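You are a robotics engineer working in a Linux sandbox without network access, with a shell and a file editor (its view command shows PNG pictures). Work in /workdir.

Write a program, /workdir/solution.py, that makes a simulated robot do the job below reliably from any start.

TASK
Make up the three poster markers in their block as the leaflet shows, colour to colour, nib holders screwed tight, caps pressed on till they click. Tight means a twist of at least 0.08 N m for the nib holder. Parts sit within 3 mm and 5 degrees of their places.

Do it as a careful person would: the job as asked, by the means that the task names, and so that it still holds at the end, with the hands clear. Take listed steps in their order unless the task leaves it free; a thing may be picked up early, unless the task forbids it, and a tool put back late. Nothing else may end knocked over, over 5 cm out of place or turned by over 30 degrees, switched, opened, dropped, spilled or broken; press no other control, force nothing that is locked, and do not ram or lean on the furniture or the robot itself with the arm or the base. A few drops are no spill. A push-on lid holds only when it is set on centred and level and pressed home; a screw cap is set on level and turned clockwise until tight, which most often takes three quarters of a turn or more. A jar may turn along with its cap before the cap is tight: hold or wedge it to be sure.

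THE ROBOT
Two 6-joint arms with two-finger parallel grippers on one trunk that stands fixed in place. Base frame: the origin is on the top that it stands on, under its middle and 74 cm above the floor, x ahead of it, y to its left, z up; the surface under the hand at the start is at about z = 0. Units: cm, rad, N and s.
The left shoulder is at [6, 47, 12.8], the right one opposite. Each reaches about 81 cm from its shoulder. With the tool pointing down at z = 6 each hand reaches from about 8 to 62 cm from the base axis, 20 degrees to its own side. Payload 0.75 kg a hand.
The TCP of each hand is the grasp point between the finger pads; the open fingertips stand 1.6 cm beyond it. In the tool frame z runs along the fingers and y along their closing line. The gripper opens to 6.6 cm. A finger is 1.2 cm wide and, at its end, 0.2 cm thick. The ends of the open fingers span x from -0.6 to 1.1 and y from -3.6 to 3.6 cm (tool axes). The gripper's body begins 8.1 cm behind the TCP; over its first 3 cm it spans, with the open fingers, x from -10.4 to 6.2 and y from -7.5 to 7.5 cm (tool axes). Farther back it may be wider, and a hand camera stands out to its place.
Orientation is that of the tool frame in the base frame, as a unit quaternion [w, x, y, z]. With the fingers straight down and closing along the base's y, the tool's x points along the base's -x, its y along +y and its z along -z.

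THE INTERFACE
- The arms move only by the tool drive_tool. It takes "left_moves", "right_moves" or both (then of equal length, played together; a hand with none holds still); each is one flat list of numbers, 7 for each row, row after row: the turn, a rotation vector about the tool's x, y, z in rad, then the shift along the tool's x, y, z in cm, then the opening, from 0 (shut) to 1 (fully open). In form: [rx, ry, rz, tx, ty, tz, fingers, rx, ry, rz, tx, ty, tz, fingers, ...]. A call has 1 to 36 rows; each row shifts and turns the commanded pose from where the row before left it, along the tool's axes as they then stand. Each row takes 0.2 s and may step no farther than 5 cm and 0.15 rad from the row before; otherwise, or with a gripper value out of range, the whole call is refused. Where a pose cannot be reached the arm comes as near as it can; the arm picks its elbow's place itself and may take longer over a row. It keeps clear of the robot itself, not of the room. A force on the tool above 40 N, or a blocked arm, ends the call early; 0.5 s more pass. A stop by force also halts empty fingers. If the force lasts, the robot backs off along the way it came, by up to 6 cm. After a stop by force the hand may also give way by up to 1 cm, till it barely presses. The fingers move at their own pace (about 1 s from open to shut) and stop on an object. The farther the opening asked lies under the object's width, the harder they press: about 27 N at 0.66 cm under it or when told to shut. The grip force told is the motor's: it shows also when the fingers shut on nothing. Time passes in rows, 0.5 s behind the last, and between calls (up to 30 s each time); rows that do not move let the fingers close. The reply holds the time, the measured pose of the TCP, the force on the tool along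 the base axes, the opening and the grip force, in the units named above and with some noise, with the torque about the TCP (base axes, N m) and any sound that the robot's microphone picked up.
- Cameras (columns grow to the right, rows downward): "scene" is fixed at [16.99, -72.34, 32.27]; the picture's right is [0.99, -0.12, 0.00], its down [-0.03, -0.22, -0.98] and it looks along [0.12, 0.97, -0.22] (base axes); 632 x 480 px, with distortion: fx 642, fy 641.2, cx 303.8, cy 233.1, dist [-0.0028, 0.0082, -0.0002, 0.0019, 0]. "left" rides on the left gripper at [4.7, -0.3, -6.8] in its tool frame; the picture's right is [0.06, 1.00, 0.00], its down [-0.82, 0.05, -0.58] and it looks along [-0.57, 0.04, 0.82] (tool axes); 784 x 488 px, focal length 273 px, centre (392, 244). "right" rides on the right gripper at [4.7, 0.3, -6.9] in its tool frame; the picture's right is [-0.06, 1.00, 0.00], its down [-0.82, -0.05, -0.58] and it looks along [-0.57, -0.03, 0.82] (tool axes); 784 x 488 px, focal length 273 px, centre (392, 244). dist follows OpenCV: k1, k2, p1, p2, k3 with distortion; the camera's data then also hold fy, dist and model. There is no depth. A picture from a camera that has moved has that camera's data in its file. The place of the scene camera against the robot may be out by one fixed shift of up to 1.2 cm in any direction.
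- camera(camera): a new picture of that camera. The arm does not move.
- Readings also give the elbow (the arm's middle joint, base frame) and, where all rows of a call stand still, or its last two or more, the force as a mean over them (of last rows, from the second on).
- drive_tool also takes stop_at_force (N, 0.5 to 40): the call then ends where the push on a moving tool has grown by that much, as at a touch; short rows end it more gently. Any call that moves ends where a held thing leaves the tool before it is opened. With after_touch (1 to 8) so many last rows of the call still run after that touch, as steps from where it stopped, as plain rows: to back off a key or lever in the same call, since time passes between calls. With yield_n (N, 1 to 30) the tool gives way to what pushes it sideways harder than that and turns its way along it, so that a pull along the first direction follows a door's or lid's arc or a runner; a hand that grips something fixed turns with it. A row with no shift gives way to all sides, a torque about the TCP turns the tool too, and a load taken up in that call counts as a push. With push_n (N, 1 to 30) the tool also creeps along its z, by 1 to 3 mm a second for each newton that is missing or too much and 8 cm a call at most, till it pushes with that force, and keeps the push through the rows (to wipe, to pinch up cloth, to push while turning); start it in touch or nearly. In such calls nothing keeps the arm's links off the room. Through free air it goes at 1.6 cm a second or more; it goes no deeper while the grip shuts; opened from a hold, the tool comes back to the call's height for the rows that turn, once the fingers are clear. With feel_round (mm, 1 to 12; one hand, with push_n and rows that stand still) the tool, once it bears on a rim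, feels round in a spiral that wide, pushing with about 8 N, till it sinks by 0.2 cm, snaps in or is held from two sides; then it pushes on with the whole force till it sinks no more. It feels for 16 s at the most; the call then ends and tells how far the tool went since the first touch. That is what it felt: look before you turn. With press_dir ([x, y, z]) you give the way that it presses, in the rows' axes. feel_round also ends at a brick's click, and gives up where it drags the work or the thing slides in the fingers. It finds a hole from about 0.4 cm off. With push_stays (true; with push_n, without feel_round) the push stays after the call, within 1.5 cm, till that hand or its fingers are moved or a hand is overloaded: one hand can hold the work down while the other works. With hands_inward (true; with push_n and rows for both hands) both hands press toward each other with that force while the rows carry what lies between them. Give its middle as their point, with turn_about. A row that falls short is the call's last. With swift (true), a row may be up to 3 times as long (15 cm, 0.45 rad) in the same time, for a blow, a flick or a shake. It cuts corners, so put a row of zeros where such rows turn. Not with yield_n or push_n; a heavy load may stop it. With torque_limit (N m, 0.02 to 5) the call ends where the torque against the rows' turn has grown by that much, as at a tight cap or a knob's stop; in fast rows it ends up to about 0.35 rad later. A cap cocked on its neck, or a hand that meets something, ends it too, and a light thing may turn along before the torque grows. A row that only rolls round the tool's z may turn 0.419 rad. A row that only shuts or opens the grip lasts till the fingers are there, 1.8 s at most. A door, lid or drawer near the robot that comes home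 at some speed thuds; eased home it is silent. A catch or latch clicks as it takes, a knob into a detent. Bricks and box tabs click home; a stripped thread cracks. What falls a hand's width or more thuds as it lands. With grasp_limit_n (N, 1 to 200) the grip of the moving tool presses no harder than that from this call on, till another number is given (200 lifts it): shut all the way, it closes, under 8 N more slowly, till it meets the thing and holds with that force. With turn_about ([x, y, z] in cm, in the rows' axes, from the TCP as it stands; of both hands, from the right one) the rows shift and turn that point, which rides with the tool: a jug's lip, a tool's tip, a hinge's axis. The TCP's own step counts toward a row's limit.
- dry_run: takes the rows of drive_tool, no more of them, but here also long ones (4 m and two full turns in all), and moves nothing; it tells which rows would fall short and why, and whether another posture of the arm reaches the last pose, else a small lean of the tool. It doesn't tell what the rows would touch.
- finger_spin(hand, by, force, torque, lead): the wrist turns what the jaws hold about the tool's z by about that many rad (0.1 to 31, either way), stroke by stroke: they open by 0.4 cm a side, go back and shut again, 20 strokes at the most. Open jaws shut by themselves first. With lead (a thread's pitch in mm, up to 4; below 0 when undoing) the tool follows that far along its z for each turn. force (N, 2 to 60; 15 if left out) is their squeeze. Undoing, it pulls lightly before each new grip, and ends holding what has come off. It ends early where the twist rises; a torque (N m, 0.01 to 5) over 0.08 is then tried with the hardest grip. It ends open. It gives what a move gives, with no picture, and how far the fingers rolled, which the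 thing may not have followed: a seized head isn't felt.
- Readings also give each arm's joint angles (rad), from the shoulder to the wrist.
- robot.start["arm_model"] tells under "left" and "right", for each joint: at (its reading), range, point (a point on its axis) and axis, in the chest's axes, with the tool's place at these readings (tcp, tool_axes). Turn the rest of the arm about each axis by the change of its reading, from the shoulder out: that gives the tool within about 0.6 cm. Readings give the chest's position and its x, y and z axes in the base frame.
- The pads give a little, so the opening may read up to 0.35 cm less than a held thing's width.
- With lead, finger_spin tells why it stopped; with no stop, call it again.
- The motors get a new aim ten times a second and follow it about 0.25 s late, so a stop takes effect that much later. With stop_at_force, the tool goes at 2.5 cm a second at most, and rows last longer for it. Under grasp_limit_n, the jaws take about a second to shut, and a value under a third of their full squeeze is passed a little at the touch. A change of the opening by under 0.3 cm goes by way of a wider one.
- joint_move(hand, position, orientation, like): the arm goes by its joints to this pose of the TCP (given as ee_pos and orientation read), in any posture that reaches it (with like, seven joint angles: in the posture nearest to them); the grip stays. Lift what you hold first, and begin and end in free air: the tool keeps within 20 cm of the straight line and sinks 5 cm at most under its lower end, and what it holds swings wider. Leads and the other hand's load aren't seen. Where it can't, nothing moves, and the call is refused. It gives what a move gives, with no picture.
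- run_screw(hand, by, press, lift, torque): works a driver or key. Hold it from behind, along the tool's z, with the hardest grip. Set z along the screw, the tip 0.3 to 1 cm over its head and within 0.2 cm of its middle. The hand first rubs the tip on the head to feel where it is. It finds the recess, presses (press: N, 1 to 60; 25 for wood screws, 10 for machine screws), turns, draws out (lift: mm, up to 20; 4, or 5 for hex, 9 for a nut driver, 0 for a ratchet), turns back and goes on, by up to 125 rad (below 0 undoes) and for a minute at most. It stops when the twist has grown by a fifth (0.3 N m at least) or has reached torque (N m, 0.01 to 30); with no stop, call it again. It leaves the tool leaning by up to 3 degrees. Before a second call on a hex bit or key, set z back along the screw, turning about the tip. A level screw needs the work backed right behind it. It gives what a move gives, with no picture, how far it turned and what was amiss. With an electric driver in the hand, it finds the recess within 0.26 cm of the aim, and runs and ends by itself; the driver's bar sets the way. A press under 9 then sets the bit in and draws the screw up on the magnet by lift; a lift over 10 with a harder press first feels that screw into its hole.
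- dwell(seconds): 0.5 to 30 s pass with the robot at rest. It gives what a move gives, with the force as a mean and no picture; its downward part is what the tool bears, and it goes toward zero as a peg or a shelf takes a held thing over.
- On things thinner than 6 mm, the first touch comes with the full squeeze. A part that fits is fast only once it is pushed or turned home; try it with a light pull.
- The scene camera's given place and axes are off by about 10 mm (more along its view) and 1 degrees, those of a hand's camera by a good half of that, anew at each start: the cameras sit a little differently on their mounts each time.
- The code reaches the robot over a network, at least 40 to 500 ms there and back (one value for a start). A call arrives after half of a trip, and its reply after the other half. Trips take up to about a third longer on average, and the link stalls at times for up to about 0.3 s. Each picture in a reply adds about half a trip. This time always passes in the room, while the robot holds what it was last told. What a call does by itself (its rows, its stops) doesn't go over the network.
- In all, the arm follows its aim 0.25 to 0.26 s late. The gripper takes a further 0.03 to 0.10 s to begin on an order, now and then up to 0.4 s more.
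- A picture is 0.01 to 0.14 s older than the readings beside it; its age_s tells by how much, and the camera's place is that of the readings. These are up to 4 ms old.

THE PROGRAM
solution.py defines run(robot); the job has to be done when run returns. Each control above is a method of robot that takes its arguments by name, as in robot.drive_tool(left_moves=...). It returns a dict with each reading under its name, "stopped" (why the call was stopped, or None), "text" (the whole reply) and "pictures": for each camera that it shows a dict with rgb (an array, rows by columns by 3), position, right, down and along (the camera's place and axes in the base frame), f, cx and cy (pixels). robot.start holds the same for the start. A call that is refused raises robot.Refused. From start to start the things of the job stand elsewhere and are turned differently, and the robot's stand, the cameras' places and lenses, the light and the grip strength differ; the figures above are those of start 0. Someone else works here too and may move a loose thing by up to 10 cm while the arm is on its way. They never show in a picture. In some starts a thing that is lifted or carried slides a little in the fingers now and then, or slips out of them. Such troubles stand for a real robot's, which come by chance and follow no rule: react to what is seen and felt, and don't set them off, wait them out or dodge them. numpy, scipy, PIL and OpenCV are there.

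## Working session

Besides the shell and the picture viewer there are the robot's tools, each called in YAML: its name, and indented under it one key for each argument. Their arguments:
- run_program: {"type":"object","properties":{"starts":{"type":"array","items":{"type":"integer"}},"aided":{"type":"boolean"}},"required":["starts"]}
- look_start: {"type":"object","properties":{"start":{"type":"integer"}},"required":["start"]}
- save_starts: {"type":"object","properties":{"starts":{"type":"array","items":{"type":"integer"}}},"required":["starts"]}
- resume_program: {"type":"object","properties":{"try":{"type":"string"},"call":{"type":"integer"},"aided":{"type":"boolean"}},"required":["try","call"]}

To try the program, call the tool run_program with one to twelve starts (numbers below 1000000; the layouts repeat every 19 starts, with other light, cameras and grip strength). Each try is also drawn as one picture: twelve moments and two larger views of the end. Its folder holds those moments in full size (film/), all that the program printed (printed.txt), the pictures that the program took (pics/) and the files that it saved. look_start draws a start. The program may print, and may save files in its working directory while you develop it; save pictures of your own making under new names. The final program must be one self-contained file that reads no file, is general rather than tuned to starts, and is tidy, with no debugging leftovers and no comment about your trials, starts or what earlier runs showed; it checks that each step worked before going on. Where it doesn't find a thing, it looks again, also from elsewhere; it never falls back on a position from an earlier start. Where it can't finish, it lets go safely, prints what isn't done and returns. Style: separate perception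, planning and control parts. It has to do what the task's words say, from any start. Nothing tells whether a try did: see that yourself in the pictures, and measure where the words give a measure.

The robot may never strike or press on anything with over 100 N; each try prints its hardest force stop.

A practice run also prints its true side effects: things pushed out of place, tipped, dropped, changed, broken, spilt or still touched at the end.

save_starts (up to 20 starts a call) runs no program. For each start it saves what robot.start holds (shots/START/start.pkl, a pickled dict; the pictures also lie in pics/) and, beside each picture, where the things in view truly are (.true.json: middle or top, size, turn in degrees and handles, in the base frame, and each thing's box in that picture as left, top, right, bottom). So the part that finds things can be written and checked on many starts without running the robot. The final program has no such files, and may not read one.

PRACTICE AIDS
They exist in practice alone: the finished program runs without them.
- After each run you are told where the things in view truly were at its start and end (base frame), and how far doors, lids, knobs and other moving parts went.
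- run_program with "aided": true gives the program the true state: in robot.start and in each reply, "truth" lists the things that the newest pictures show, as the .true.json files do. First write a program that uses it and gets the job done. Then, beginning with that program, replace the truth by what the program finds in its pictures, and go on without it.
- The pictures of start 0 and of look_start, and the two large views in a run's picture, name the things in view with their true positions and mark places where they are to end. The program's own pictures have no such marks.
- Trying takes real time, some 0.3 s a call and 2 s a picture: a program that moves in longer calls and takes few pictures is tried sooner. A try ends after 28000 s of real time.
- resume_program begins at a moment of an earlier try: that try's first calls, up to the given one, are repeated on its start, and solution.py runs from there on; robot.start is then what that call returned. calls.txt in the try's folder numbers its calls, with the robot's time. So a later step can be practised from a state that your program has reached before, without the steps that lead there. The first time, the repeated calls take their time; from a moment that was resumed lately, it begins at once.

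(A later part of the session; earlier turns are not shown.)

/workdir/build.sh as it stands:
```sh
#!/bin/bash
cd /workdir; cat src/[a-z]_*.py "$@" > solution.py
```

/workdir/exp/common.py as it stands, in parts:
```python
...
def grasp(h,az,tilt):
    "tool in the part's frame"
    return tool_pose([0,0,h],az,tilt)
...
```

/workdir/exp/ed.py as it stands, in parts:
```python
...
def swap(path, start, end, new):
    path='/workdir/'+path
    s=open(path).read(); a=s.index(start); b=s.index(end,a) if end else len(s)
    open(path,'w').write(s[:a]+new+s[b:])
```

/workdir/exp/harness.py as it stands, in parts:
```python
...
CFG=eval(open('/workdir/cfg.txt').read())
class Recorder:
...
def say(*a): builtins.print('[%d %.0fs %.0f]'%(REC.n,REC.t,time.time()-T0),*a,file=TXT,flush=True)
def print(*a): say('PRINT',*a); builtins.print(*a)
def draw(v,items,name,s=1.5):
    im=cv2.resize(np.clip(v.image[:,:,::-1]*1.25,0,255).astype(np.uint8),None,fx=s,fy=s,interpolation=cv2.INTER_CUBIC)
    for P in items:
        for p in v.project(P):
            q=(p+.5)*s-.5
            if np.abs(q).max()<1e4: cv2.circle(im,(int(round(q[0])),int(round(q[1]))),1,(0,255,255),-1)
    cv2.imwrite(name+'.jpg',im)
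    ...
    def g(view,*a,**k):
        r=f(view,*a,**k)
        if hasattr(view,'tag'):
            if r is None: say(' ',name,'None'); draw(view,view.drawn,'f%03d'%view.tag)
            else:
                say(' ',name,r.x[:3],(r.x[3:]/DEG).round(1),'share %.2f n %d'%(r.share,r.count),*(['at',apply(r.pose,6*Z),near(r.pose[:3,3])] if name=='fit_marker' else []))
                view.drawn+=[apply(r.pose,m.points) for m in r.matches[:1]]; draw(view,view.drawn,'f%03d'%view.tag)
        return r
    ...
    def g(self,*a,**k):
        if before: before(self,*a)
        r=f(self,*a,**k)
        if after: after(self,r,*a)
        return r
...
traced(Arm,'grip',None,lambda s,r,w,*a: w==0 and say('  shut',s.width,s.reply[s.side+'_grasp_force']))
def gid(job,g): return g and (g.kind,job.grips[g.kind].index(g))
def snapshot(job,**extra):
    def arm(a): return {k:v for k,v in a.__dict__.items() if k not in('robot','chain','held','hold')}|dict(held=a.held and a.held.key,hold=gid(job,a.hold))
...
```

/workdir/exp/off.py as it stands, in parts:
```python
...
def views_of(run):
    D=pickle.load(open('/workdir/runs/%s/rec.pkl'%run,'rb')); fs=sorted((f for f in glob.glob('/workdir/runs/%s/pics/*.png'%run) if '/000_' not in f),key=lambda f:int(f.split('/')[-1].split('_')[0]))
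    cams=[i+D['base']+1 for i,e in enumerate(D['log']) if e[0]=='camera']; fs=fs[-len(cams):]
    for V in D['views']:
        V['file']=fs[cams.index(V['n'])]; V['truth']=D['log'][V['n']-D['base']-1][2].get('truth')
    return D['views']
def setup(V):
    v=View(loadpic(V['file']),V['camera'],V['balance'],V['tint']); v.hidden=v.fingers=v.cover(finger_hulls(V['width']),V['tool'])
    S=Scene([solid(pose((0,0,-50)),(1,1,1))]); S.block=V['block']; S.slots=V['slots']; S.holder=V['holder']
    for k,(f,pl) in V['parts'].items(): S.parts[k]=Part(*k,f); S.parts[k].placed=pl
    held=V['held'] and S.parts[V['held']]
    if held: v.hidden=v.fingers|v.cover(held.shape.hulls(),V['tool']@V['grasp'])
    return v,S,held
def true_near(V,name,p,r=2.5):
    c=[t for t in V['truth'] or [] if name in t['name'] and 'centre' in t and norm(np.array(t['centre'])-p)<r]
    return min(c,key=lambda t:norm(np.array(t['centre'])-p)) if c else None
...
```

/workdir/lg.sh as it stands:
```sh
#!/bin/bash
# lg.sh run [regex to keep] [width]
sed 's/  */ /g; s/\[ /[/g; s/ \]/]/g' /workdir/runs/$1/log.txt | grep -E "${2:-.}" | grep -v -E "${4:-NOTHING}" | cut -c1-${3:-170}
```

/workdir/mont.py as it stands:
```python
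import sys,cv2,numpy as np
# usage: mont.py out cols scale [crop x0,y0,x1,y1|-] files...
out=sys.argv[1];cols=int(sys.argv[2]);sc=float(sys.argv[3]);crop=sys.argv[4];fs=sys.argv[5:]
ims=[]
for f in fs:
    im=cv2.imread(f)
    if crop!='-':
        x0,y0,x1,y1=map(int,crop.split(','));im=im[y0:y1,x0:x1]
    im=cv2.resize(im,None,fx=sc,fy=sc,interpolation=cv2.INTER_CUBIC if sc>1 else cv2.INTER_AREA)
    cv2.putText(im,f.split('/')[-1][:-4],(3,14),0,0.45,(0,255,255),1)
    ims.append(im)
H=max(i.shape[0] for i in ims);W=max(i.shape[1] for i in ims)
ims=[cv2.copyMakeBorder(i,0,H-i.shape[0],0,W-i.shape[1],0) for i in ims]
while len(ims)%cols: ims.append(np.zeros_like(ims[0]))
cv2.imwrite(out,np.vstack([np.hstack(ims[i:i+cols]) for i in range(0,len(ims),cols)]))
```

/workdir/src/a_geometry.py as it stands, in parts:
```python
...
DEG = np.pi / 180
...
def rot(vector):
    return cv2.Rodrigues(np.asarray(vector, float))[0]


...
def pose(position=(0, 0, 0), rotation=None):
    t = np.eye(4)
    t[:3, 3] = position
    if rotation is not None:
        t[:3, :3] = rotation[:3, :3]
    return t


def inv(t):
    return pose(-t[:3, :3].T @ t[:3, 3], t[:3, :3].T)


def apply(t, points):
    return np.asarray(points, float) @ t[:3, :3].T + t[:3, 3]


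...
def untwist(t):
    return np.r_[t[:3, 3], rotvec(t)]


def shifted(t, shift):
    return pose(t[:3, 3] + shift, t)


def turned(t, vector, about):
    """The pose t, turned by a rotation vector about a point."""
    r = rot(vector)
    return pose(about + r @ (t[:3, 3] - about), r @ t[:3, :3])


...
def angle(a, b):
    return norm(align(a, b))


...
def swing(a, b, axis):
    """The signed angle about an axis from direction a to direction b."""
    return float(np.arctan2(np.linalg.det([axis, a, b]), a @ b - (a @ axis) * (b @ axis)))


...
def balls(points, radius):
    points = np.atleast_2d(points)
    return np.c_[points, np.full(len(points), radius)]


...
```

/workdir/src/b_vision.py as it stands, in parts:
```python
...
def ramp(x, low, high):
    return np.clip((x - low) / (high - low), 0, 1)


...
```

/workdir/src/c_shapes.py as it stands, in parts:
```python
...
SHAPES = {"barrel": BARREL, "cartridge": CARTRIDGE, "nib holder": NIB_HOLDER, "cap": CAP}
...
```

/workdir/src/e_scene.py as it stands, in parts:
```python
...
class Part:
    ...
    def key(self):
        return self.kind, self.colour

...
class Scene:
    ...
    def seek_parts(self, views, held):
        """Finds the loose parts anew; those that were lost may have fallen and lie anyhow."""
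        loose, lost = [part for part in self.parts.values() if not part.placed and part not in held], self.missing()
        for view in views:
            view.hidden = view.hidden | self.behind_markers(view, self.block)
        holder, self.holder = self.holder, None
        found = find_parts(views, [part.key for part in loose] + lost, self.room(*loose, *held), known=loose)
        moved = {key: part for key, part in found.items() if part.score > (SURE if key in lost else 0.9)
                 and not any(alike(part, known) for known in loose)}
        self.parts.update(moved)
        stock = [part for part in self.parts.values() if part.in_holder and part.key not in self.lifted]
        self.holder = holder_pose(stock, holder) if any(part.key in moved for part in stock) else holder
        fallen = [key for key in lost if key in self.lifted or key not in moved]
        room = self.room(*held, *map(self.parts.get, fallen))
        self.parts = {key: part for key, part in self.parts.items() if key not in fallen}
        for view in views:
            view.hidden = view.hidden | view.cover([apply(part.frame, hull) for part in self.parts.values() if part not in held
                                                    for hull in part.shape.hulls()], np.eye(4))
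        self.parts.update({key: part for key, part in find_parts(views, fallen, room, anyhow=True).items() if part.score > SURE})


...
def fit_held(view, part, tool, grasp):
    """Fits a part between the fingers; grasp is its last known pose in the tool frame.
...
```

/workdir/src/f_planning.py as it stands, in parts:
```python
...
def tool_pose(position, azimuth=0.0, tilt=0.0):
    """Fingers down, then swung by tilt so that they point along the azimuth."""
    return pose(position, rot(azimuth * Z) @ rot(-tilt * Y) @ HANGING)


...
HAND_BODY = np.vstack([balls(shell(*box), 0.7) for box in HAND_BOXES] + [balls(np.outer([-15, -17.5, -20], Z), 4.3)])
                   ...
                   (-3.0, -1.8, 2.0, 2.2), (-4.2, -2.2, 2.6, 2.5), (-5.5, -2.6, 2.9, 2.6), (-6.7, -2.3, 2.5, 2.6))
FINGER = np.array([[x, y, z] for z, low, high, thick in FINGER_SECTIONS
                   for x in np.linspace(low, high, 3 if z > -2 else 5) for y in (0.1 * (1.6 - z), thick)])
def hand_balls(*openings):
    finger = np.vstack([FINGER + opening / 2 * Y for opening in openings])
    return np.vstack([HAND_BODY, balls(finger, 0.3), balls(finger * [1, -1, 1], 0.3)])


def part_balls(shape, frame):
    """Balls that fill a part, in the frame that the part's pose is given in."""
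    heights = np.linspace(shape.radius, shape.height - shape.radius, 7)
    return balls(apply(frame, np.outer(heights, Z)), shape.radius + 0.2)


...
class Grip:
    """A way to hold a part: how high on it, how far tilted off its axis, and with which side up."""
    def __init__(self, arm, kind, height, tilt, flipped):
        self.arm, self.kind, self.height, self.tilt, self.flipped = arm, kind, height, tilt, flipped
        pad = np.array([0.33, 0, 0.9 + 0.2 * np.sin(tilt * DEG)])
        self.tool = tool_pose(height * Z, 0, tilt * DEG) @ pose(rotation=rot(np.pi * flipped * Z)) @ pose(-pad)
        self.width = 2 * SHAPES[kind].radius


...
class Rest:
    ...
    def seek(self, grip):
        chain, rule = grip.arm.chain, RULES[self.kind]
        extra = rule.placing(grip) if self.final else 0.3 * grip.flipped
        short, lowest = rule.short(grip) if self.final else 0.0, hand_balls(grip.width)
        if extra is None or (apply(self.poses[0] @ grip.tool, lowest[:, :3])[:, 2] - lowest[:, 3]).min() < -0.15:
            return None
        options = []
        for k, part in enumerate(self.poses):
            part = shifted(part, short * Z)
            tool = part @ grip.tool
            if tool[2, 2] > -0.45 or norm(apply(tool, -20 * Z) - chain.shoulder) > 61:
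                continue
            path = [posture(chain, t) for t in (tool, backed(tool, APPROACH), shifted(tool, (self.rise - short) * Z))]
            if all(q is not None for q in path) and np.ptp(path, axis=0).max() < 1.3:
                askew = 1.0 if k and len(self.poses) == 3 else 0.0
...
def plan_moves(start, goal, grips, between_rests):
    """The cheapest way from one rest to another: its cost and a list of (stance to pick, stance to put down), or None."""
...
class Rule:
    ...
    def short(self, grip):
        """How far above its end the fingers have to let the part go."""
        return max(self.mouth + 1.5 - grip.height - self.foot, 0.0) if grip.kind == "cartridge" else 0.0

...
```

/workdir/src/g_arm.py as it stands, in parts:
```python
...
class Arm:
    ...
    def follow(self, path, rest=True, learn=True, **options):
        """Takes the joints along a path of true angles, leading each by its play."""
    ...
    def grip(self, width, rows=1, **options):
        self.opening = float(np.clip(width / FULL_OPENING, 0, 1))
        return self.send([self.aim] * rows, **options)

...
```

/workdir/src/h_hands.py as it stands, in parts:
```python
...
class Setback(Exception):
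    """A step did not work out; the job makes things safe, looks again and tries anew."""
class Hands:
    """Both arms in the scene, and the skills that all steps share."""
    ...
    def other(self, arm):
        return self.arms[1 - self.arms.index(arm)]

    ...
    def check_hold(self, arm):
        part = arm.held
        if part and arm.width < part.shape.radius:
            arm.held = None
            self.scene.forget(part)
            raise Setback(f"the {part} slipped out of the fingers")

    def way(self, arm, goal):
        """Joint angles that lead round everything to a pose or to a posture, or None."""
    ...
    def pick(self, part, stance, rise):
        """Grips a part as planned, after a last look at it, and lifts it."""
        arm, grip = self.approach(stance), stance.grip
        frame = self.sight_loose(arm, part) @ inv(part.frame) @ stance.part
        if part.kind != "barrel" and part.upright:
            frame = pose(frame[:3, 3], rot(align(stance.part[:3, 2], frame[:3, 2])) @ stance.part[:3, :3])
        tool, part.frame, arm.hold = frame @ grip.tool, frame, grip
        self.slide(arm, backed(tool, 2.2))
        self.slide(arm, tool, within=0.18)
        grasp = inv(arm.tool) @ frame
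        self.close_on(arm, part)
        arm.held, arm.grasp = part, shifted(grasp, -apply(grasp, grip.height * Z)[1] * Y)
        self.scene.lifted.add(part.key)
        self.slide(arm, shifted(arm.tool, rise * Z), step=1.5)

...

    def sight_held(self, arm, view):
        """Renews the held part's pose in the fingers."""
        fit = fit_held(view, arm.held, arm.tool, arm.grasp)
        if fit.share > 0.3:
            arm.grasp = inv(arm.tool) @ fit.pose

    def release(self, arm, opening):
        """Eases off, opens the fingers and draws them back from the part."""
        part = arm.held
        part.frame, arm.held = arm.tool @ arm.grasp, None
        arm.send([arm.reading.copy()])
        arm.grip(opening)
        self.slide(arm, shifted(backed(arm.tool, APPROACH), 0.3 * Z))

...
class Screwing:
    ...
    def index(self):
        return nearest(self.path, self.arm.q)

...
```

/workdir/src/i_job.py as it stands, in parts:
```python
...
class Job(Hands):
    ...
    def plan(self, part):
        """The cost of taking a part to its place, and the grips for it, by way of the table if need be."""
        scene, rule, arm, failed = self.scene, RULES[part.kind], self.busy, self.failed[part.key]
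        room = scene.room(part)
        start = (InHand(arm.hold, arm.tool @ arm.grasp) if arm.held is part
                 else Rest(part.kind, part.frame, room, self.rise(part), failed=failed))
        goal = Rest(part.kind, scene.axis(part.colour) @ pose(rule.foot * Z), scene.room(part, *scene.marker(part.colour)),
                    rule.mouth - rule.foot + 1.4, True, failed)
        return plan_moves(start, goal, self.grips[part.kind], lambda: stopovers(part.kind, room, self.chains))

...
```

```bash
cd /workdir; cat > /tmp/ed2.py <<'E'
from exp.ed import *
f='src/e_scene.py'
sub(f,'''        fallen = [key for key in lost if key in self.lifted or key not in moved]
''','''        fallen = [key for key in {*lost, *moved}
                  if key in self.lifted or key not in moved or moved[key].upright == (key[0] == "barrel")]
''')
f='src/f_planning.py'
sub(f,'''        short, lowest = rule.short(grip) if self.final else 0.0, hand_balls(grip.width)
        if extra is None or (apply(self.poses[0] @ grip.tool, lowest[:, :3])[:, 2] - lowest[:, 3]).min() < -0.15:
            return None
''','''        short, tool = rule.short(grip) if self.final else 0.0, self.poses[0] @ grip.tool
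        if extra is None or lowest(tool, HAND_BODY) < -0.15 or lowest(tool, hand_balls(grip.width)) < -0.6:
            return None
''')
sub(f,'''def part_balls(''','''def lowest(frame, local):
    """How far over the table balls are that are given in a frame."""
    return float((apply(frame, local[:, :3])[:, 2] - local[:, 3]).min())


def part_balls(''')
sub(f,'''FINGER = np.array(''','''FINGERTIPS = balls([[-0.1, 0, 1.6], [0.9, 0, 1.6]], 0.15)
FINGER = np.array(''')
f='src/h_hands.py'
sub(f,'''        if part.kind != "barrel" and part.upright:
''','''        if part.kind != "barrel":
''')
sub(f,'''        tool, part.frame, arm.hold = frame @ grip.tool, frame, grip
''','''        tool, part.frame, arm.hold = frame @ grip.tool, frame, grip
        tool = shifted(tool, max(-lowest(tool, FINGERTIPS), 0) * Z)
''')
swap(f,'''    def sight_held(''','''    def release(''','''    def sight_held(self, arm, view):
        """Renews the held part's pose in the fingers, even if it has slid or swung in them; tells whether it was seen."""
        fit = fit_held(view, arm.held, arm.tool, arm.grasp)
        if fit.share < 0.45:
            pads = apply(inv(arm.hold.tool), arm.hold.height * Z)
            grasps = [turned(arm.grasp @ pose(-slid * Z), swung * Y, pads) for slid in (-0.8, 0, 0.8, 1.8, 3.0) for swung in (-0.25, 0, 0.25)]
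            best = max((fit_held(view, arm.held, arm.tool, grasp) for grasp in grasps), key=lambda other: other.count)
            fit = best if best.share > 0.45 else fit
        if fit.share > 0.3:
            arm.grasp = inv(arm.tool) @ fit.pose
        return fit.share > 0.3

''')
E
./py /tmp/ed2.py; grep -h "fit_held" runs/040_*/log.txt | awk '{for(i=1;i<=NF;i++) if($i=="share") print $(i+1)}' | sort -n | head -20 | tr '\n' ' '; grep -n "fit_held.*share 0\.[0-4]" runs/040_*/log.txt | sed 's/  */ /g' | cut -c1-150
```

```text
0.11 0.13 0.14 0.15 0.16 0.17 0.18 0.20 0.20 0.23 0.34 0.37 0.37 0.41 0.56 0.59 0.60 0.75 0.81 0.81 runs/040_start41/log.txt:82:[89 189s 250] fit_held [ 0.03 -0.01 -0.01] [-0.6 0. 0.6] share 0.37 n 28
runs/040_start41/log.txt:86:[91 192s 255] fit_held [ 0.11 -0.01 -0.13] [-1.1 1.7 1.9] share 0.41 n 32
runs/040_start41/log.txt:143:[195 467s 625] fit_held [0.02 0.03 0.57] [-0.5 6.2 1.5] share 0.34 n 20
runs/040_start44/log.txt:122:[132 276s 356] fit_held [-0.02 0.02 -0.4 ] [-0.4 -0.2 -0.3] share 0.37 n 28
runs/040_start45/log.txt:227:[233 437s 570] fit_held [0.27 0.01 0.11] [-0.7 6.2 0.1] share 0.16 n 10
runs/040_start45/log.txt:232:[235 439s 574] fit_held [ 0.04 -0.03 0.26] [ 1. 3.5 -0.3] share 0.13 n 8
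runs/040_start45/log.txt:245:[253 471s 633] fit_held [ 0.24 -0.02 0.43] [ 0.1 9.9 -0.1] share 0.20 n 13
runs/040_start45/log.txt:250:[256 474s 640] fit_held [ 0.02 -0.02 0.09] [ 0.5 4.7 -0.3] share 0.15 n 9
runs/040_start45/log.txt:263:[274 507s 698] fit_held [0.33 0. 0.54] [-0.9 7.9 -0.1] share 0.23 n 15
runs/040_start45/log.txt:268:[276 509s 702] fit_held [ 0.05 -0.01 0.26] [-0.5 5.5 -0.2] share 0.14 n 9
runs/040_start45/log.txt:275:[285 521s 728] fit_held [-0.06 -0.03 0.05] [-0.8 7.9 -0.3] share 0.11 n 7
runs/040_start45/log.txt:288:[303 555s 786] fit_held [ 0.17 -0.04 0.25] [-0.9 6.5 -0.4] share 0.20 n 13
runs/040_start45/log.txt:293:[305 557s 790] fit_held [ 0.11 -0. 0.17] [-0.3 6.6 -0.1] share 0.17 n 11
runs/040_start45/log.txt:306:[323 591s 853] fit_held [ 0.25 -0.01 0.07] [-1. 5.4 -0.1] share 0.18 n 12
```

```bash
cd /workdir; cat > /tmp/d2.py <<'E'
from exp.off import *
import time
class A: pass
ims=[]
for run,ns in (('040_start41',(89,195)),('040_start44',(132,)),('040_start45',(233,274,303))):
    for V in views_of(run):
        if V['n'] in ns:
            v,S,held=setup(V); a=A(); a.held=held; a.tool=V['tool']; a.grasp=V['grasp']
            n=max(int(f.split('_')[-1][:-4]) for f in glob.glob('/workdir/runs/%s/state_*.pkl'%run) if int(f.split('_')[-1][:-4])<V['n'])
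            a.hold=A(); h=float(np.clip(apply(inv(a.grasp),[0.33,0,1])[2],1,11)); a.hold.height=h; a.hold.tool=inv(a.grasp)
            t=time.time(); old=a.grasp; ok=Hands.sight_held(None,a,v)
            f=fit_held(v,held,a.tool,a.grasp); T=true_near(V,'',apply(a.tool@a.grasp,held.shape.height/2*Z),4)
            print(run,V['n'],held,ok,'%.2f'%f.share,untwist(inv(old)@a.grasp).round(2),apply(a.tool@a.grasp,held.shape.height/2*Z).round(1),T and (T['centre'],T['tilt']),round(angle((a.tool@a.grasp)[:3,2],Z)/DEG),'w',V['width'],'%.0fs'%(time.time()-t))
            draw(v,[f],'/tmp/h%d.png'%len(ims),1); ims.append('/tmp/h%d.png'%len(ims))
E
./py /tmp/d2.py; ./py mont.py view/c.png 3 1 200,100,600,488 /tmp/h[0-5].png
```

```text
040_start41 89 red barrel True 0.96 [ 0.12  0.09 -2.69  0.01 -0.    0.02] [18.7 17.   8.6] ([18.0, 16.9, 8.5], 0) 1 w 2.09 0s
040_start41 195 red barrel True 0.67 [-2.6   0.16  1.44  0.03  0.52  0.  ] [22.  17.9 10.4] ([21.5, 18.0, 10.5], 30) 30 w 1.94 0s
040_start44 132 blue cartridge True 0.48 [-1.27  0.05  1.18  0.    0.19  0.02] [19.4 17.6 18.8] None 11 w 1.14 1s
040_start45 233 red nib holder True 0.78 [-0.03 -0.02 -2.35 -0.   -0.01  0.  ] [19.5 13.6 14.4] ([19.3, 13.5, 14.2], 2) 1 w 1.43 0s
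040_start45 274 red nib holder True 0.75 [-0.47  0.02 -1.89  0.01  0.09  0.  ] [19.7 13.6 14.9] ([19.5, 13.5, 14.7], 6) 5 w 1.43 0s
040_start45 303 red nib holder True 0.81 [-0.73  0.03 -2.18  0.01  0.13  0.  ] [19.8 13.9 14.6] ([19.6, 13.8, 14.5], 8) 7 w 1.43 0s
```

View /workdir/view/c.png

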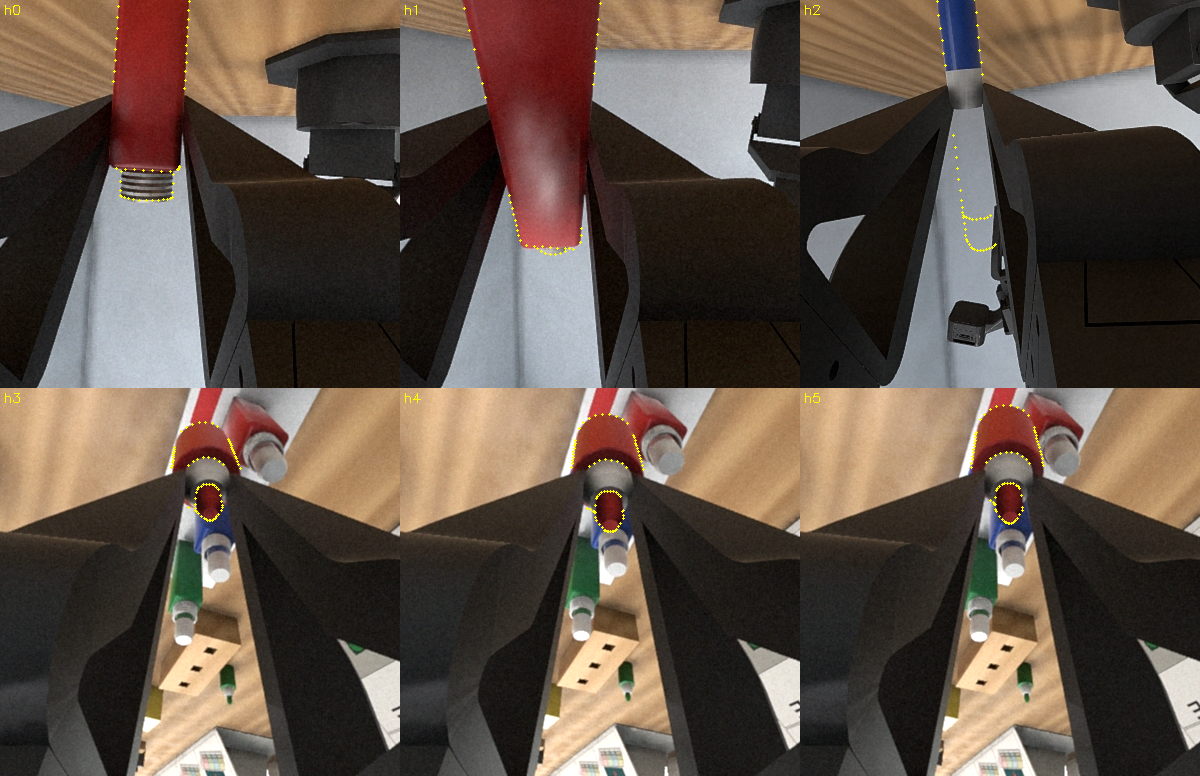

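```bash
cd /workdir; cat > /tmp/ed2.py <<'E'
from exp.ed import *
f='src/h_hands.py'
swap(f,'''    def sight_held(''','''    def release(''','''    def sight_held(self, arm, view):
        """Renews the held part's pose in the fingers; if it has slid or swung far, its way must be planned anew."""
        part, grip = arm.held, arm.hold
        fit = fit_held(view, part, arm.tool, arm.grasp)
        if fit.share < 0.45:
            grasps = [turned(arm.grasp @ pose(-slid * Z), swung * Y, grip.pad)
                      for slid in np.arange(-0.9, part.shape.height - grip.height, 0.9) for swung in (-0.25, 0, 0.25)]
            best = max((fit_held(view, part, arm.tool, grasp) for grasp in grasps), key=lambda f: f.share * ramp(f.count, 10, 30))
            fit = best if best.share > 0.5 else fit
        if fit.share > 0.3:
            arm.grasp = inv(arm.tool) @ fit.pose
        now = grip.become(arm.grasp)
        if abs(now.height - grip.height) > 1.4 or abs(now.tilt - grip.tilt) > 18:
            arm.hold = now
            raise Setback(f"the {part} has shifted in the fingers")

''')
f='src/f_planning.py'
sub(f,'''        pad = np.array([0.33, 0, 0.9 + 0.2 * np.sin(tilt * DEG)])
        self.tool = tool_pose(height * Z, 0, tilt * DEG) @ pose(rotation=rot(np.pi * flipped * Z)) @ pose(-pad)
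        self.width = 2 * SHAPES[kind].radius
''','''        self.pad = np.array([0.33, 0, 0.9 + 0.2 * np.sin(tilt * DEG)])
        self.tool = tool_pose(height * Z, 0, tilt * DEG) @ pose(rotation=rot(np.pi * flipped * Z)) @ pose(-self.pad)
        self.width = 2 * SHAPES[kind].radius

    def become(self, grasp):
        """What this grip has become if the part has that pose in the tool frame."""
        swung = swing(inv(self.tool)[:3, 2], grasp[:3, 2], Y) * (-1 if self.flipped else 1)
        return Grip(self.arm, self.kind, apply(inv(grasp), self.pad)[2], self.tilt - swung / DEG, self.flipped)
''')
f='src/i_job.py'
sub(f,'''        return plan_moves(start, goal, self.grips[part.kind], lambda''','''        grips = self.grips[part.kind] + [arm.hold] * (arm.held is part)
        return plan_moves(start, goal, grips, lambda''')
sub('exp/harness.py',"def gid(job,g): return g and (g.kind,job.grips[g.kind].index(g))","def gid(job,g): return g and (g.kind,min(range(len(job.grips[g.kind])),key=lambda i:(lambda h:(h.arm is not g.arm,h.flipped!=g.flipped,abs(h.tilt-g.tilt)+5*abs(h.height-g.height)))(job.grips[g.kind][i])))")
E
./py /tmp/ed2.py; cat > /tmp/d3.py <<'E'
from dev import *
for fl in (False,True):
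    a=Grip(None,'barrel',4.6,24,fl); b=Grip(None,'barrel',6.6,50,fl); c=a.become(inv(b.tool)); print(c.height,c.tilt)
E
./py /tmp/d3.py
sed -i 's/a.hold=A(); h=.*/a.hold=Grip(None,held.kind,*min(((h,t,False) for h in RULES[held.kind].heights for t in TILTS),key=lambda g:norm(untwist(Grip(None,held.kind,*g).tool@a.grasp)*[1,1,1,5,5,0])))/; s/ok=Hands.sight_held(None,a,v)/ok=tr(a,v)/' /tmp/d2.py; sed -i 's/^ims=\[\]/ims=[]\ndef tr(a,v):\n    try: Hands.sight_held(None,a,v)\n    except Setback as e: return (round(a.hold.height,1),round(a.hold.tilt))/' /tmp/d2.py; ./py /tmp/d2.py
```

```text
6.646191720386297 -1.9999999999999964
6.646191720386296 -1.9999999999999964
040_start41 89 red barrel (np.float64(7.3), 52) 0.94 [ 0.02  0.11 -2.69  0.01 -0.01  0.  ] [18.7 16.9  8.6] ([18.0, 16.9, 8.5], 0) 1 w 2.09 1s
040_start41 195 red barrel (np.float64(6.4), 84) 0.64 [-3.34  0.24  0.64 -0.01  0.49 -0.09] [21.6 17.1  9.7] ([21.5, 18.0, 10.5], 30) 28 w 1.94 1s
040_start44 132 blue cartridge (np.float64(11.4), 35) 0.98 [-3.05  0.13 -3.66  0.01  0.27  0.02] [18.8 16.3 13.9] ([19.3, 16.3, 14.0], 16) 16 w 1.14 1s
040_start45 233 red nib holder (np.float64(4.3), 0) 0.78 [-0.02 -0.02 -2.41 -0.   -0.01  0.  ] [19.5 13.6 14.3] ([19.3, 13.5, 14.2], 2) 1 w 1.43 0s
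040_start45 274 red nib holder (np.float64(3.8), -5) 0.74 [-0.46  0.02 -1.91  0.01  0.09 -0.  ] [19.7 13.6 14.9] ([19.5, 13.5, 14.7], 6) 5 w 1.43 0s
040_start45 303 red nib holder (np.float64(4.1), -8) 0.81 [-0.73  0.03 -2.2   0.01  0.13  0.  ] [19.8 13.9 14.6] ([19.6, 13.8, 14.5], 8) 7 w 1.43 0s
```

```bash
cd /workdir; sed -i 's/self.tilt - swung \/ DEG/self.tilt + swung \/ DEG/' src/f_planning.py; ./py /tmp/d3.py; ./py /tmp/d2.py | cut -c1-90; cat > exp/drop.py <<'E'


# dev only: lets one part of each listed kind fall at a random moment of its carry
import random
class Faults: pass
FA=Faults(); FA.todo=None
def fault_setup(job):
    seed=int(np.asarray(job.robot.start['pictures']['left']['rgb']).astype(int).sum())%100003+CFG.get('seed',0)
    FA.rng=random.Random(seed); kinds=list(CFG.get('drop',()))
    FA.rng.shuffle(kinds); kinds=kinds[:CFG.get('ndrop',4)]
    FA.todo={k:[FA.rng.randrange(3),FA.rng.choice([0.0,FA.rng.random(),FA.rng.random()])] for k in kinds}
    say('FAULTS',FA.todo)
_travel2=Hands.travel
def travel2(self,arm,goal):
    if FA.todo is None: fault_setup(self)
    part=arm.held
    if part and part.kind in FA.todo and not getattr(part,'carried',False):
        part.carried=True; job=FA.todo[part.kind]; job[0]-=1
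        if job[0]<0:
            del FA.todo[part.kind]; path=self.way(arm,goal)
            if path:
                k=int(job[1]*len(path))
                if k: arm.follow(path[:k],rest=False,learn=False)
                say('DROP',part,'at',(arm.tool@arm.grasp)[:3,3],'share %.2f'%job[1])
                arm.grip(arm.width+1.0); arm.grip(0); self.check_hold(arm)
                return _travel2(self,arm,goal)
    return _travel2(self,arm,goal)
Hands.travel=travel2
_tour2=Hands.tour
def tour2(self,arm,further):
    shots=_tour2(self,arm,further)
    if self.scene.block is not None:
        for t in REC.truth or []:
            if 'centre' in t and t['name'].split()[-1] in('barrel','cartridge','holder','cap') and t['name']!='divider holder': FA.__dict__.setdefault('seen',{})[t['name']+str(t['centre'])]=t.get('tilt')
        say('  TRUTH',FA.__dict__.pop('seen',None))
    return shots
Hands.tour=tour2
E
echo "{'setbacks':12,'drop':('barrel','cartridge','nib holder','cap'),'ndrop':4}" > cfg.txt; ./build.sh exp/harness.py exp/drop.py
```

```text
6.646191720386297 50.0
6.646191720386296 50.0
040_start41 89 red barrel (np.float64(7.3), 52) 0.94 [ 0.02  0.11 -2.69  0.01 -0.01  0.  ]
040_start41 195 red barrel (np.float64(6.4), 96) 0.64 [-3.34  0.24  0.64 -0.01  0.49 -0.09
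040_start44 132 blue cartridge (np.float64(11.4), 69) 0.98 [-3.05  0.13 -3.66  0.01  0.27 
040_start45 233 red nib holder (np.float64(4.3), 0) 0.78 [-0.02 -0.02 -2.41 -0.   -0.01  0
040_start45 274 red nib holder (np.float64(3.8), 5) 0.74 [-0.46  0.02 -1.91  0.01  0.09 -0
040_start45 303 red nib holder (np.float64(4.1), 8) 0.81 [-0.73  0.03 -2.2   0.01  0.13  0
```

run_program:
  starts: [38,39,40,41,42,44]
  aided: true

```text
start 38: the program ran to its end; ended at 973 s after 511 calls; force stops 0; side effects: none; picture: runs/048_start38/film.png
truly, at the start (base frame, cm): marker block middle [24.8, 9.0, 1.7], turned 165.0 degrees; marker barrel middle [32.3, 35.0, 1.1], turned -85.0 degrees; ink cartridge middle [30.9, -19.4, 6.4], turned -75.0 degrees; marker barrel middle [17.8, 21.4, 1.1], turned -116.0 degrees; ink cartridge middle [32.1, -23.8, 6.4], turned -75.0 degrees; marker barrel middle [38.4, 28.3, 1.1], turned -104.0 degrees; ink cartridge middle [29.7, -15.1, 6.4], turned -75.0 degrees; nib holder middle [22.9, -10.1, 2.7], turned -55.0 degrees; marker cap middle [46.6, 0.8, 1.6], turned 56.0 degrees; nib holder middle [29.9, -6.6, 2.7], turned 134.0 degrees; marker cap middle [46.1, 5.5, 1.6], turned 71.0 degrees; nib holder middle [9.9, 0.5, 2.7], turned 100.0 degrees; marker cap middle [36.0, -3.9, 1.6], turned -21.0 degrees; cartridge holder middle [30.9, -19.4, 2.0], turned -75.0 degrees; memo cube middle [36.0, -32.0, 2.5], turned -94.0 degrees; memo cube middle [26.5, -31.5, 2.5], turned -87.0 degrees
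truly, at the end (base frame, cm): marker block middle [24.8, 9.4, 1.7], turned 163.0 degrees; marker barrel middle [30.7, 7.5, 5.9], turned 161.0 degrees; marker barrel middle [24.8, 9.4, 5.9], turned -107.0 degrees; ink cartridge middle [24.8, 9.4, 7.0], turned -83.0 degrees; marker barrel middle [18.9, 11.2, 5.9], turned 71.0 degrees; nib holder middle [30.7, 7.5, 12.7], turned -20.0 degrees; marker cap middle [46.6, 0.8, 1.6], turned 56.0 degrees; nib holder middle [28.1, 9.0, 6.1], turned -86.0 degrees; marker cap middle [46.1, 5.5, 1.6], turned 71.0 degrees; nib holder middle [18.9, 11.2, 12.7], turned -23.0 degrees; marker cap middle [36.0, -3.9, 1.6], turned -21.0 degrees; memo cube middle [26.0, -41.0, 2.5], turned -85.0 degrees; memo cube middle [35.5, -41.5, 2.5], turned -96.0 degrees; memo cube middle [26.5, -31.5, 2.5], turned -87.0 degrees; memo cube middle [36.0, -32.0, 2.5], turned -94.0 degrees; divider middle [41.6, -56.0, 2.3], turned -90.0 degrees
Setback: the blue barrel slipped out of the fingers.
Setback: the blue cartridge slipped out of the fingers.
Setback: the place for the green cartridge is not where it was.
Setback: the red nib holder is not where it was.
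Setback: the blue nib holder slipped out of the fingers.
Setback: no grip takes the blue nib holder to its place.
Setback: no grip takes the blue nib holder to its place.
Setback: no grip takes the blue nib holder to its place.
Setback: no grip takes the blue nib holder to its place.
Setback: no grip takes the blue nib holder to its place.
Not done: blue nib holder, red cap, green cap, blue cap.

start 39: the program ran to its end; ended at 1187 s after 520 calls; force stops 0; side effects: none; picture: runs/048_start39/film.png
truly, at the start (base frame, cm): marker block middle [33.0, 8.1, 1.7], turned -88.0 degrees; marker barrel middle [28.8, 41.7, 1.1], turned -76.0 degrees; ink cartridge middle [37.9, -11.0, 6.4], turned -90.0 degrees; marker barrel middle [19.6, 21.2, 1.1], turned -100.0 degrees; ink cartridge middle [37.9, -15.5, 6.4], turned -90.0 degrees; marker barrel middle [18.9, 33.8, 1.1], turned -98.0 degrees; ink cartridge middle [37.9, -6.5, 6.4], turned -90.0 degrees; nib holder middle [24.7, 6.6, 2.7], turned -1.0 degrees; marker cap middle [22.9, 11.0, 1.6], turned -63.0 degrees; nib holder middle [16.0, -16.0, 2.7], turned -91.0 degrees; marker cap middle [22.2, -9.0, 1.6], turned 58.0 degrees; nib holder middle [52.7, -23.2, 2.7], turned -56.0 degrees; marker cap middle [22.1, -17.5, 1.6], turned -127.0 degrees; memo cube middle [36.0, -27.0, 2.5], turned -94.0 degrees; cartridge holder middle [37.9, -11.0, 2.0], turned -90.0 degrees; memo cube middle [26.5, -26.5, 2.5], turned -87.0 degrees
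truly, at the end (base frame, cm): marker block middle [33.0, 8.1, 1.7], turned -88.0 degrees; marker barrel middle [32.8, 14.3, 5.9], turned -91.0 degrees; marker barrel middle [33.0, 8.0, 5.9], turned -178.0 degrees; ink cartridge middle [32.9, 8.0, 7.0], turned -106.0 degrees; marker barrel middle [33.2, 1.9, 5.9], turned -90.0 degrees; nib holder middle [32.8, 14.3, 12.7], turned 162.0 degrees; marker cap middle [22.9, 11.0, 1.6], turned -63.0 degrees; nib holder middle [18.6, -8.5, 1.2], turned -149.0 degrees; marker cap middle [22.2, -9.0, 1.6], turned 58.0 degrees; nib holder middle [33.2, 1.9, 12.7], turned -26.0 degrees; marker cap middle [22.1, -17.5, 1.6], turned -127.0 degrees; memo cube middle [26.0, -36.0, 2.5], turned -85.0 degrees; memo cube middle [35.5, -36.5, 2.5], turned -96.0 degrees; memo cube middle [26.5, -26.5, 2.5], turned -87.0 degrees; display base middle [29.5, -55.0, 1.8], turned -90.0 degrees; memo cube middle [36.0, -27.0, 2.5], turned -94.0 degrees
Setback: the green barrel slipped out of the fingers.
Setback: the green cartridge slipped out of the fingers.
Setback: the green cartridge is not where it was.
Setback: the green cartridge is not where it was.
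Setback: the left arm does not reach.
Setback: the left arm does not reach.
Setback: the blue nib holder slipped out of the fingers.
Setback: no grip takes the blue nib holder to its place.
Setback: no grip takes the blue nib holder to its place.
Setback: no grip takes the blue nib holder to its place.
Setback: no grip takes the blue nib holder to its place.
Setback: no grip takes the blue nib holder to its place.
Not done: blue nib holder, red cap, green cap, blue cap.

start 40: the program ran to its end; ended at 1213 s after 637 calls; force stops 0; side effects: none; picture: runs/048_start40/film.png
truly, at the start (base frame, cm): marker block middle [28.5, 4.0, 1.7], turned 128.0 degrees; marker barrel middle [18.5, 28.7, 1.1], turned -78.0 degrees; ink cartridge middle [39.0, -18.5, 6.4], turned -67.0 degrees; marker barrel middle [37.1, 21.1, 1.1], turned -106.0 degrees; ink cartridge middle [40.8, -22.7, 6.4], turned -67.0 degrees; marker barrel middle [40.2, 28.3, 1.1], turned -114.0 degrees; ink cartridge middle [37.3, -14.4, 6.4], turned -67.0 degrees; nib holder middle [48.5, -12.6, 2.7], turned -34.0 degrees; marker cap middle [47.7, -34.4, 1.6], turned 178.0 degrees; nib holder middle [27.9, -10.9, 2.7], turned -44.0 degrees; marker cap middle [11.5, -10.4, 1.6], turned 158.0 degrees; nib holder middle [49.5, 8.3, 2.7], turned 32.0 degrees; marker cap middle [25.3, -17.3, 1.6], turned -118.0 degrees; cartridge holder middle [39.0, -18.5, 2.0], turned -67.0 degrees; memo cube middle [26.5, -31.5, 2.5], turned -87.0 degrees; memo cube middle [36.0, -32.0, 2.5], turned -94.0 degrees
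truly, at the end (base frame, cm): marker block middle [28.4, 4.0, 1.7], turned 126.0 degrees; marker barrel middle [32.0, -1.0, 5.9], turned 126.0 degrees; marker barrel middle [28.4, 4.1, 5.9], turned -54.0 degrees; marker barrel middle [24.7, 9.0, 5.9], turned -54.0 degrees; nib holder middle [32.0, -1.0, 12.7], turned -145.0 degrees; marker cap middle [32.0, -1.0, 14.7], turned -122.0 degrees; nib holder middle [28.4, 4.1, 12.7], turned -32.0 degrees; marker cap middle [28.4, 4.1, 14.7], turned -85.0 degrees; nib holder middle [24.7, 9.0, 12.7], turned 159.0 degrees; marker cap middle [24.7, 9.0, 14.7], turned -81.0 degrees; memo cube middle [26.0, -41.0, 2.5], turned -85.0 degrees; memo cube middle [35.5, -41.5, 2.5], turned -96.0 degrees; memo cube middle [26.5, -31.5, 2.5], turned -87.0 degrees; memo cube middle [36.0, -32.0, 2.5], turned -94.0 degrees; display base middle [29.5, -60.0, 1.8], turned -90.0 degrees; divider middle [41.6, -56.0, 2.3], turned -90.0 degrees
Setback: the red barrel slipped out of the fingers.
Setback: the red cartridge slipped out of the fingers.
Setback: the place for the red cartridge is not where it was.
Setback: the red nib holder slipped out of the fingers.
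Setback: the place for the red nib holder is not where it was.
Setback: the green cap slipped out of the fingers.
All three markers are made up.

start 41: the program ran to its end; ended at 1227 s after 598 calls; force stops 0; side effects: none; picture: runs/048_start41/film.png
truly, at the start (base frame, cm): marker block middle [27.3, 15.3, 1.7], turned -21.0 degrees; marker barrel middle [27.7, 39.0, 1.1], turned -97.0 degrees; ink cartridge middle [39.9, -15.3, 6.4], turned -101.0 degrees; marker barrel middle [27.1, 28.3, 1.1], turned -90.0 degrees; ink cartridge middle [39.0, -19.7, 6.4], turned -101.0 degrees; marker barrel middle [42.2, 26.0, 1.1], turned -88.0 degrees; ink cartridge middle [40.8, -10.9, 6.4], turned -101.0 degrees; nib holder middle [31.0, 3.8, 2.7], turned -161.0 degrees; marker cap middle [23.5, 4.3, 1.6], turned 93.0 degrees; nib holder middle [25.6, -6.2, 2.7], turned 156.0 degrees; marker cap middle [29.3, -15.1, 1.6], turned 156.0 degrees; nib holder middle [15.5, -10.4, 2.7], turned -173.0 degrees; marker cap middle [36.3, 0.1, 1.6], turned -60.0 degrees; cartridge holder middle [39.9, -15.3, 2.0], turned -101.0 degrees; marker leaflet middle [58.9, 10.0, 13.3], turned -91.0 degrees; memo cube middle [36.0, -27.0, 2.5], turned -94.0 degrees
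truly, at the end (base frame, cm): marker block middle [27.3, 15.3, 1.7], turned -21.0 degrees; marker barrel middle [21.5, 17.5, 5.9], turned 67.0 degrees; marker barrel middle [27.3, 15.3, 5.9], turned 158.0 degrees; marker barrel middle [33.1, 13.1, 5.9], turned 159.0 degrees; nib holder middle [21.5, 17.5, 12.7], turned 78.0 degrees; marker cap middle [21.5, 17.5, 14.7], turned 86.0 degrees; nib holder middle [27.3, 15.3, 12.7], turned -176.0 degrees; marker cap middle [27.3, 15.3, 14.7], turned 174.0 degrees; nib holder middle [33.1, 13.1, 12.7], turned 14.0 degrees; marker cap middle [33.1, 13.1, 14.7], turned 31.0 degrees; memo cube middle [26.0, -36.0, 2.5], turned -85.0 degrees; memo cube middle [35.5, -36.5, 2.5], turned -96.0 degrees; memo cube middle [26.5, -26.5, 2.5], turned -87.0 degrees; memo cube middle [36.0, -27.0, 2.5], turned -94.0 degrees; display base middle [29.5, -55.0, 1.8], turned -90.0 degrees; divider middle [41.6, -51.0, 2.3], turned -90.0 degrees
Setback: the red barrel has shifted in the fingers.
Setback: the red cartridge slipped out of the fingers.
Setback: the red cartridge is not where it was.
Setback: the red nib holder slipped out of the fingers.
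Setback: the green cap slipped out of the fingers.
All three markers are made up.

start 42: the program ran to its end; ended at 888 s after 476 calls; force stops 0; side effects: none; picture: runs/048_start42/film.png
truly, at the start (base frame, cm): marker block middle [26.7, -7.9, 1.7], turned -71.0 degrees; marker barrel middle [37.8, 34.5, 1.1], turned -73.0 degrees; ink cartridge middle [39.9, -18.0, 6.4], turned -99.0 degrees; marker barrel middle [34.2, 11.0, 1.1], turned -55.0 degrees; ink cartridge middle [39.2, -22.5, 6.4], turned -99.0 degrees; marker barrel middle [19.5, 14.3, 1.1], turned -63.0 degrees; ink cartridge middle [40.6, -13.6, 6.4], turned -99.0 degrees; nib holder middle [20.4, 7.2, 2.7], turned 99.0 degrees; marker cap middle [47.8, -21.2, 1.6], turned 86.0 degrees; nib holder middle [35.3, 17.9, 2.7], turned 9.0 degrees; marker cap middle [46.7, -6.9, 1.6], turned 52.0 degrees; nib holder middle [39.8, 3.9, 2.7], turned 59.0 degrees; marker cap middle [9.2, -16.1, 1.6], turned 25.0 degrees; cartridge holder middle [39.9, -18.0, 2.0], turned -99.0 degrees; memo cube middle [36.0, -32.0, 2.5], turned -94.0 degrees; memo cube middle [26.5, -31.5, 2.5], turned -87.0 degrees
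truly, at the end (base frame, cm): marker block middle [26.7, -8.0, 1.7], turned -72.0 degrees; marker barrel middle [24.7, -2.1, 5.9], turned -72.0 degrees; marker barrel middle [26.7, -8.0, 5.9], turned -73.0 degrees; marker barrel middle [28.6, -13.9, 5.9], turned 18.0 degrees; ink cartridge middle [28.6, -13.9, 7.0], turned -96.0 degrees; nib holder middle [24.7, -2.1, 12.7], turned 87.0 degrees; marker cap middle [47.8, -21.2, 1.6], turned 86.0 degrees; nib holder middle [26.7, -8.0, 12.7], turned 14.0 degrees; marker cap middle [46.7, -6.9, 1.6], turned 52.0 degrees; nib holder middle [27.5, -2.9, 4.6], turned 40.0 degrees; marker cap middle [9.2, -16.1, 1.6], turned 25.0 degrees; memo cube middle [26.0, -41.0, 2.5], turned -85.0 degrees; memo cube middle [35.5, -41.5, 2.5], turned -96.0 degrees; memo cube middle [26.5, -31.5, 2.5], turned -87.0 degrees; memo cube middle [36.0, -32.0, 2.5], turned -94.0 degrees; display base middle [29.5, -60.0, 1.8], turned -90.0 degrees
Setback: the blue barrel slipped out of the fingers.
Setback: the red cartridge slipped out of the fingers.
Setback: the green nib holder slipped out of the fingers.
Setback: no grip takes the green nib holder to its place.
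Setback: no grip takes the green nib holder to its place.
Setback: no grip takes the green nib holder to its place.
Setback: no grip takes the green nib holder to its place.
Setback: no grip takes the green nib holder to its place.
Not done: green nib holder, red cap, green cap, blue cap.

start 44: the program ran to its end; ended at 568 s after 253 calls; force stops 0; side effects: poster ink blue is still touched; picture: runs/048_start44/film.png
truly, at the start (base frame, cm): marker block middle [20.0, 17.5, 1.7], turned -52.0 degrees; marker barrel middle [34.5, 46.1, 1.1], turned -80.0 degrees; ink cartridge middle [40.4, -9.7, 6.4], turned -91.0 degrees; marker barrel middle [39.8, 31.4, 1.1], turned -92.0 degrees; ink cartridge middle [40.3, -14.2, 6.4], turned -91.0 degrees; marker barrel middle [20.3, 35.3, 1.1], turned -75.0 degrees; ink cartridge middle [40.5, -5.2, 6.4], turned -91.0 degrees; nib holder middle [36.8, 22.5, 2.7], turned -3.0 degrees; marker cap middle [48.2, 22.9, 1.6], turned 56.0 degrees; nib holder middle [39.0, 13.2, 2.7], turned 146.0 degrees; marker cap middle [37.6, 2.6, 1.6], turned 18.0 degrees; nib holder middle [48.2, 14.5, 2.7], turned -158.0 degrees; marker cap middle [30.9, -3.6, 1.6], turned 53.0 degrees; cartridge holder middle [40.4, -9.7, 2.0], turned -91.0 degrees; memo cube middle [26.5, -21.5, 2.5], turned -87.0 degrees; memo cube middle [36.0, -22.0, 2.5], turned -94.0 degrees
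truly, at the end (base frame, cm): marker block middle [12.8, 18.2, 1.7], turned -66.0 degrees; marker barrel middle [10.2, 23.9, 5.9], turned -65.0 degrees; ink cartridge middle [40.2, -9.7, 6.4], turned -92.0 degrees; marker barrel middle [12.8, 18.2, 5.9], turned -66.0 degrees; ink cartridge middle [25.9, -41.5, 24.1], turned -149.0 degrees; marker barrel middle [15.3, 12.5, 5.9], turned 114.0 degrees; ink cartridge middle [40.4, -5.2, 6.4], turned -92.0 degrees; nib holder middle [38.3, 23.1, 2.7], turned -13.0 degrees; marker cap middle [48.2, 22.9, 1.6], turned 56.0 degrees; nib holder middle [39.0, 13.2, 2.7], turned 146.0 degrees; marker cap middle [37.6, 2.6, 1.6], turned 18.0 degrees; nib holder middle [48.2, 14.5, 2.7], turned -158.0 degrees; marker cap middle [30.9, -3.6, 1.6], turned 53.0 degrees; memo cube middle [26.0, -31.0, 2.5], turned -85.0 degrees; display base middle [29.5, -50.0, 1.8], turned -90.0 degrees; memo cube middle [35.5, -31.5, 2.5], turned -96.0 degrees
Setback: the green barrel slipped out of the fingers.
Setback: the place for the green barrel is not where it was.
Setback: the blue cartridge has shifted in the fingers.
Setback: no grip takes the blue cartridge to its place.
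Setback: no grip takes the blue cartridge to its place.
Setback: no grip takes the blue cartridge to its place.
Setback: no grip takes the blue cartridge to its place.
Setback: no grip takes the blue cartridge to its place.
Setback: there is no room to put the blue cartridge down.
Not done: red cartridge, green cartridge, blue cartridge, red nib holder, green nib holder, blue nib holder, red cap, green cap, blue cap.
```

```bash
cd /workdir; for s in 38 39 42 44; do echo == $s; ./lg.sh 048_start$s "PLAN|SEARCHED|DROP|PRINT|SNAP" 330 | grep -v SNAP | tail -7 | head -3; ls runs/048_start$s/state_* | sed 's/.*_//; s/.pkl//' | sort -n | tail -3 | tr '\n' ' '; done
```

```text
== 38
[496 938s 1245] SEARCHED [] [('green cap', [36.1, -3.9, 1.6], True, 8.4), ('blue cap', [46.2, 5.7, 1.6], True, 7.6), ('red cap', [46.7, 0.9, 1.6], True, 6.4), ('blue nib holder', [28.3, 9.2, 6.1], True, 1.6)]
[496 938s 1247] PLAN blue nib holder [28.26 9.19 6.05] cost inf 2s
[496 938s 1247] PRINT Setback: no grip takes the blue nib holder to its place.
484 496 508 == 39
[505 1148s 1398] SEARCHED [] [('blue cap', [22.2, -8.9, 1.6], True, 5.6), ('green cap', [22.0, -17.4, 1.6], True, 4.5), ('red cap', [22.9, 11.1, 1.6], True, 3.2), ('blue nib holder', [18.6, -8.4, 1.2], False, 1.1)]
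[505 1148s 1399] PLAN blue nib holder [18.63 -8.43 1.2] cost inf 1s
[505 1148s 1399] PRINT Setback: no grip takes the blue nib holder to its place.
493 505 517 == 42
[461 856s 1116] SEARCHED [] [('blue cap', [47.2, -6.8, 1.6], True, 4.8), ('green cap', [9.7, -16.3, 1.6], True, 3.9), ('red cap', [48.3, -21.3, 1.6], True, 3.6), ('green nib holder', [27.9, -2.8, 4.6], False, 0.7)]
[461 856s 1117] PLAN green nib holder [27.93 -2.82 4.6] cost inf 1s
[461 856s 1117] PRINT Setback: no grip takes the green nib holder to its place.
449 461 473 == 44
[228 505s 727] PLAN blue cartridge [40.02 -13.86 6.02] cost inf 1s
[228 505s 727] PRINT Setback: no grip takes the blue cartridge to its place.
[251 558s 795] SEARCHED [] [('blue cap', [37.2, 2.7, 1.6], True, 8.8), ('green cap', [30.6, -3.5, 1.6], True, 7.2), ('red nib holder', [36.4, 22.6, 2.6], True, 6.8), ('red cap', [47.7, 23.1, 1.6], True, 5.7), ('blue nib holder', [38.7, 13.3, 2.7], True, 5.3), ('green nib holder', [47.8, 14.6, 2.7], True, 4.5), ('red cartridge', 
205 228 251 
```

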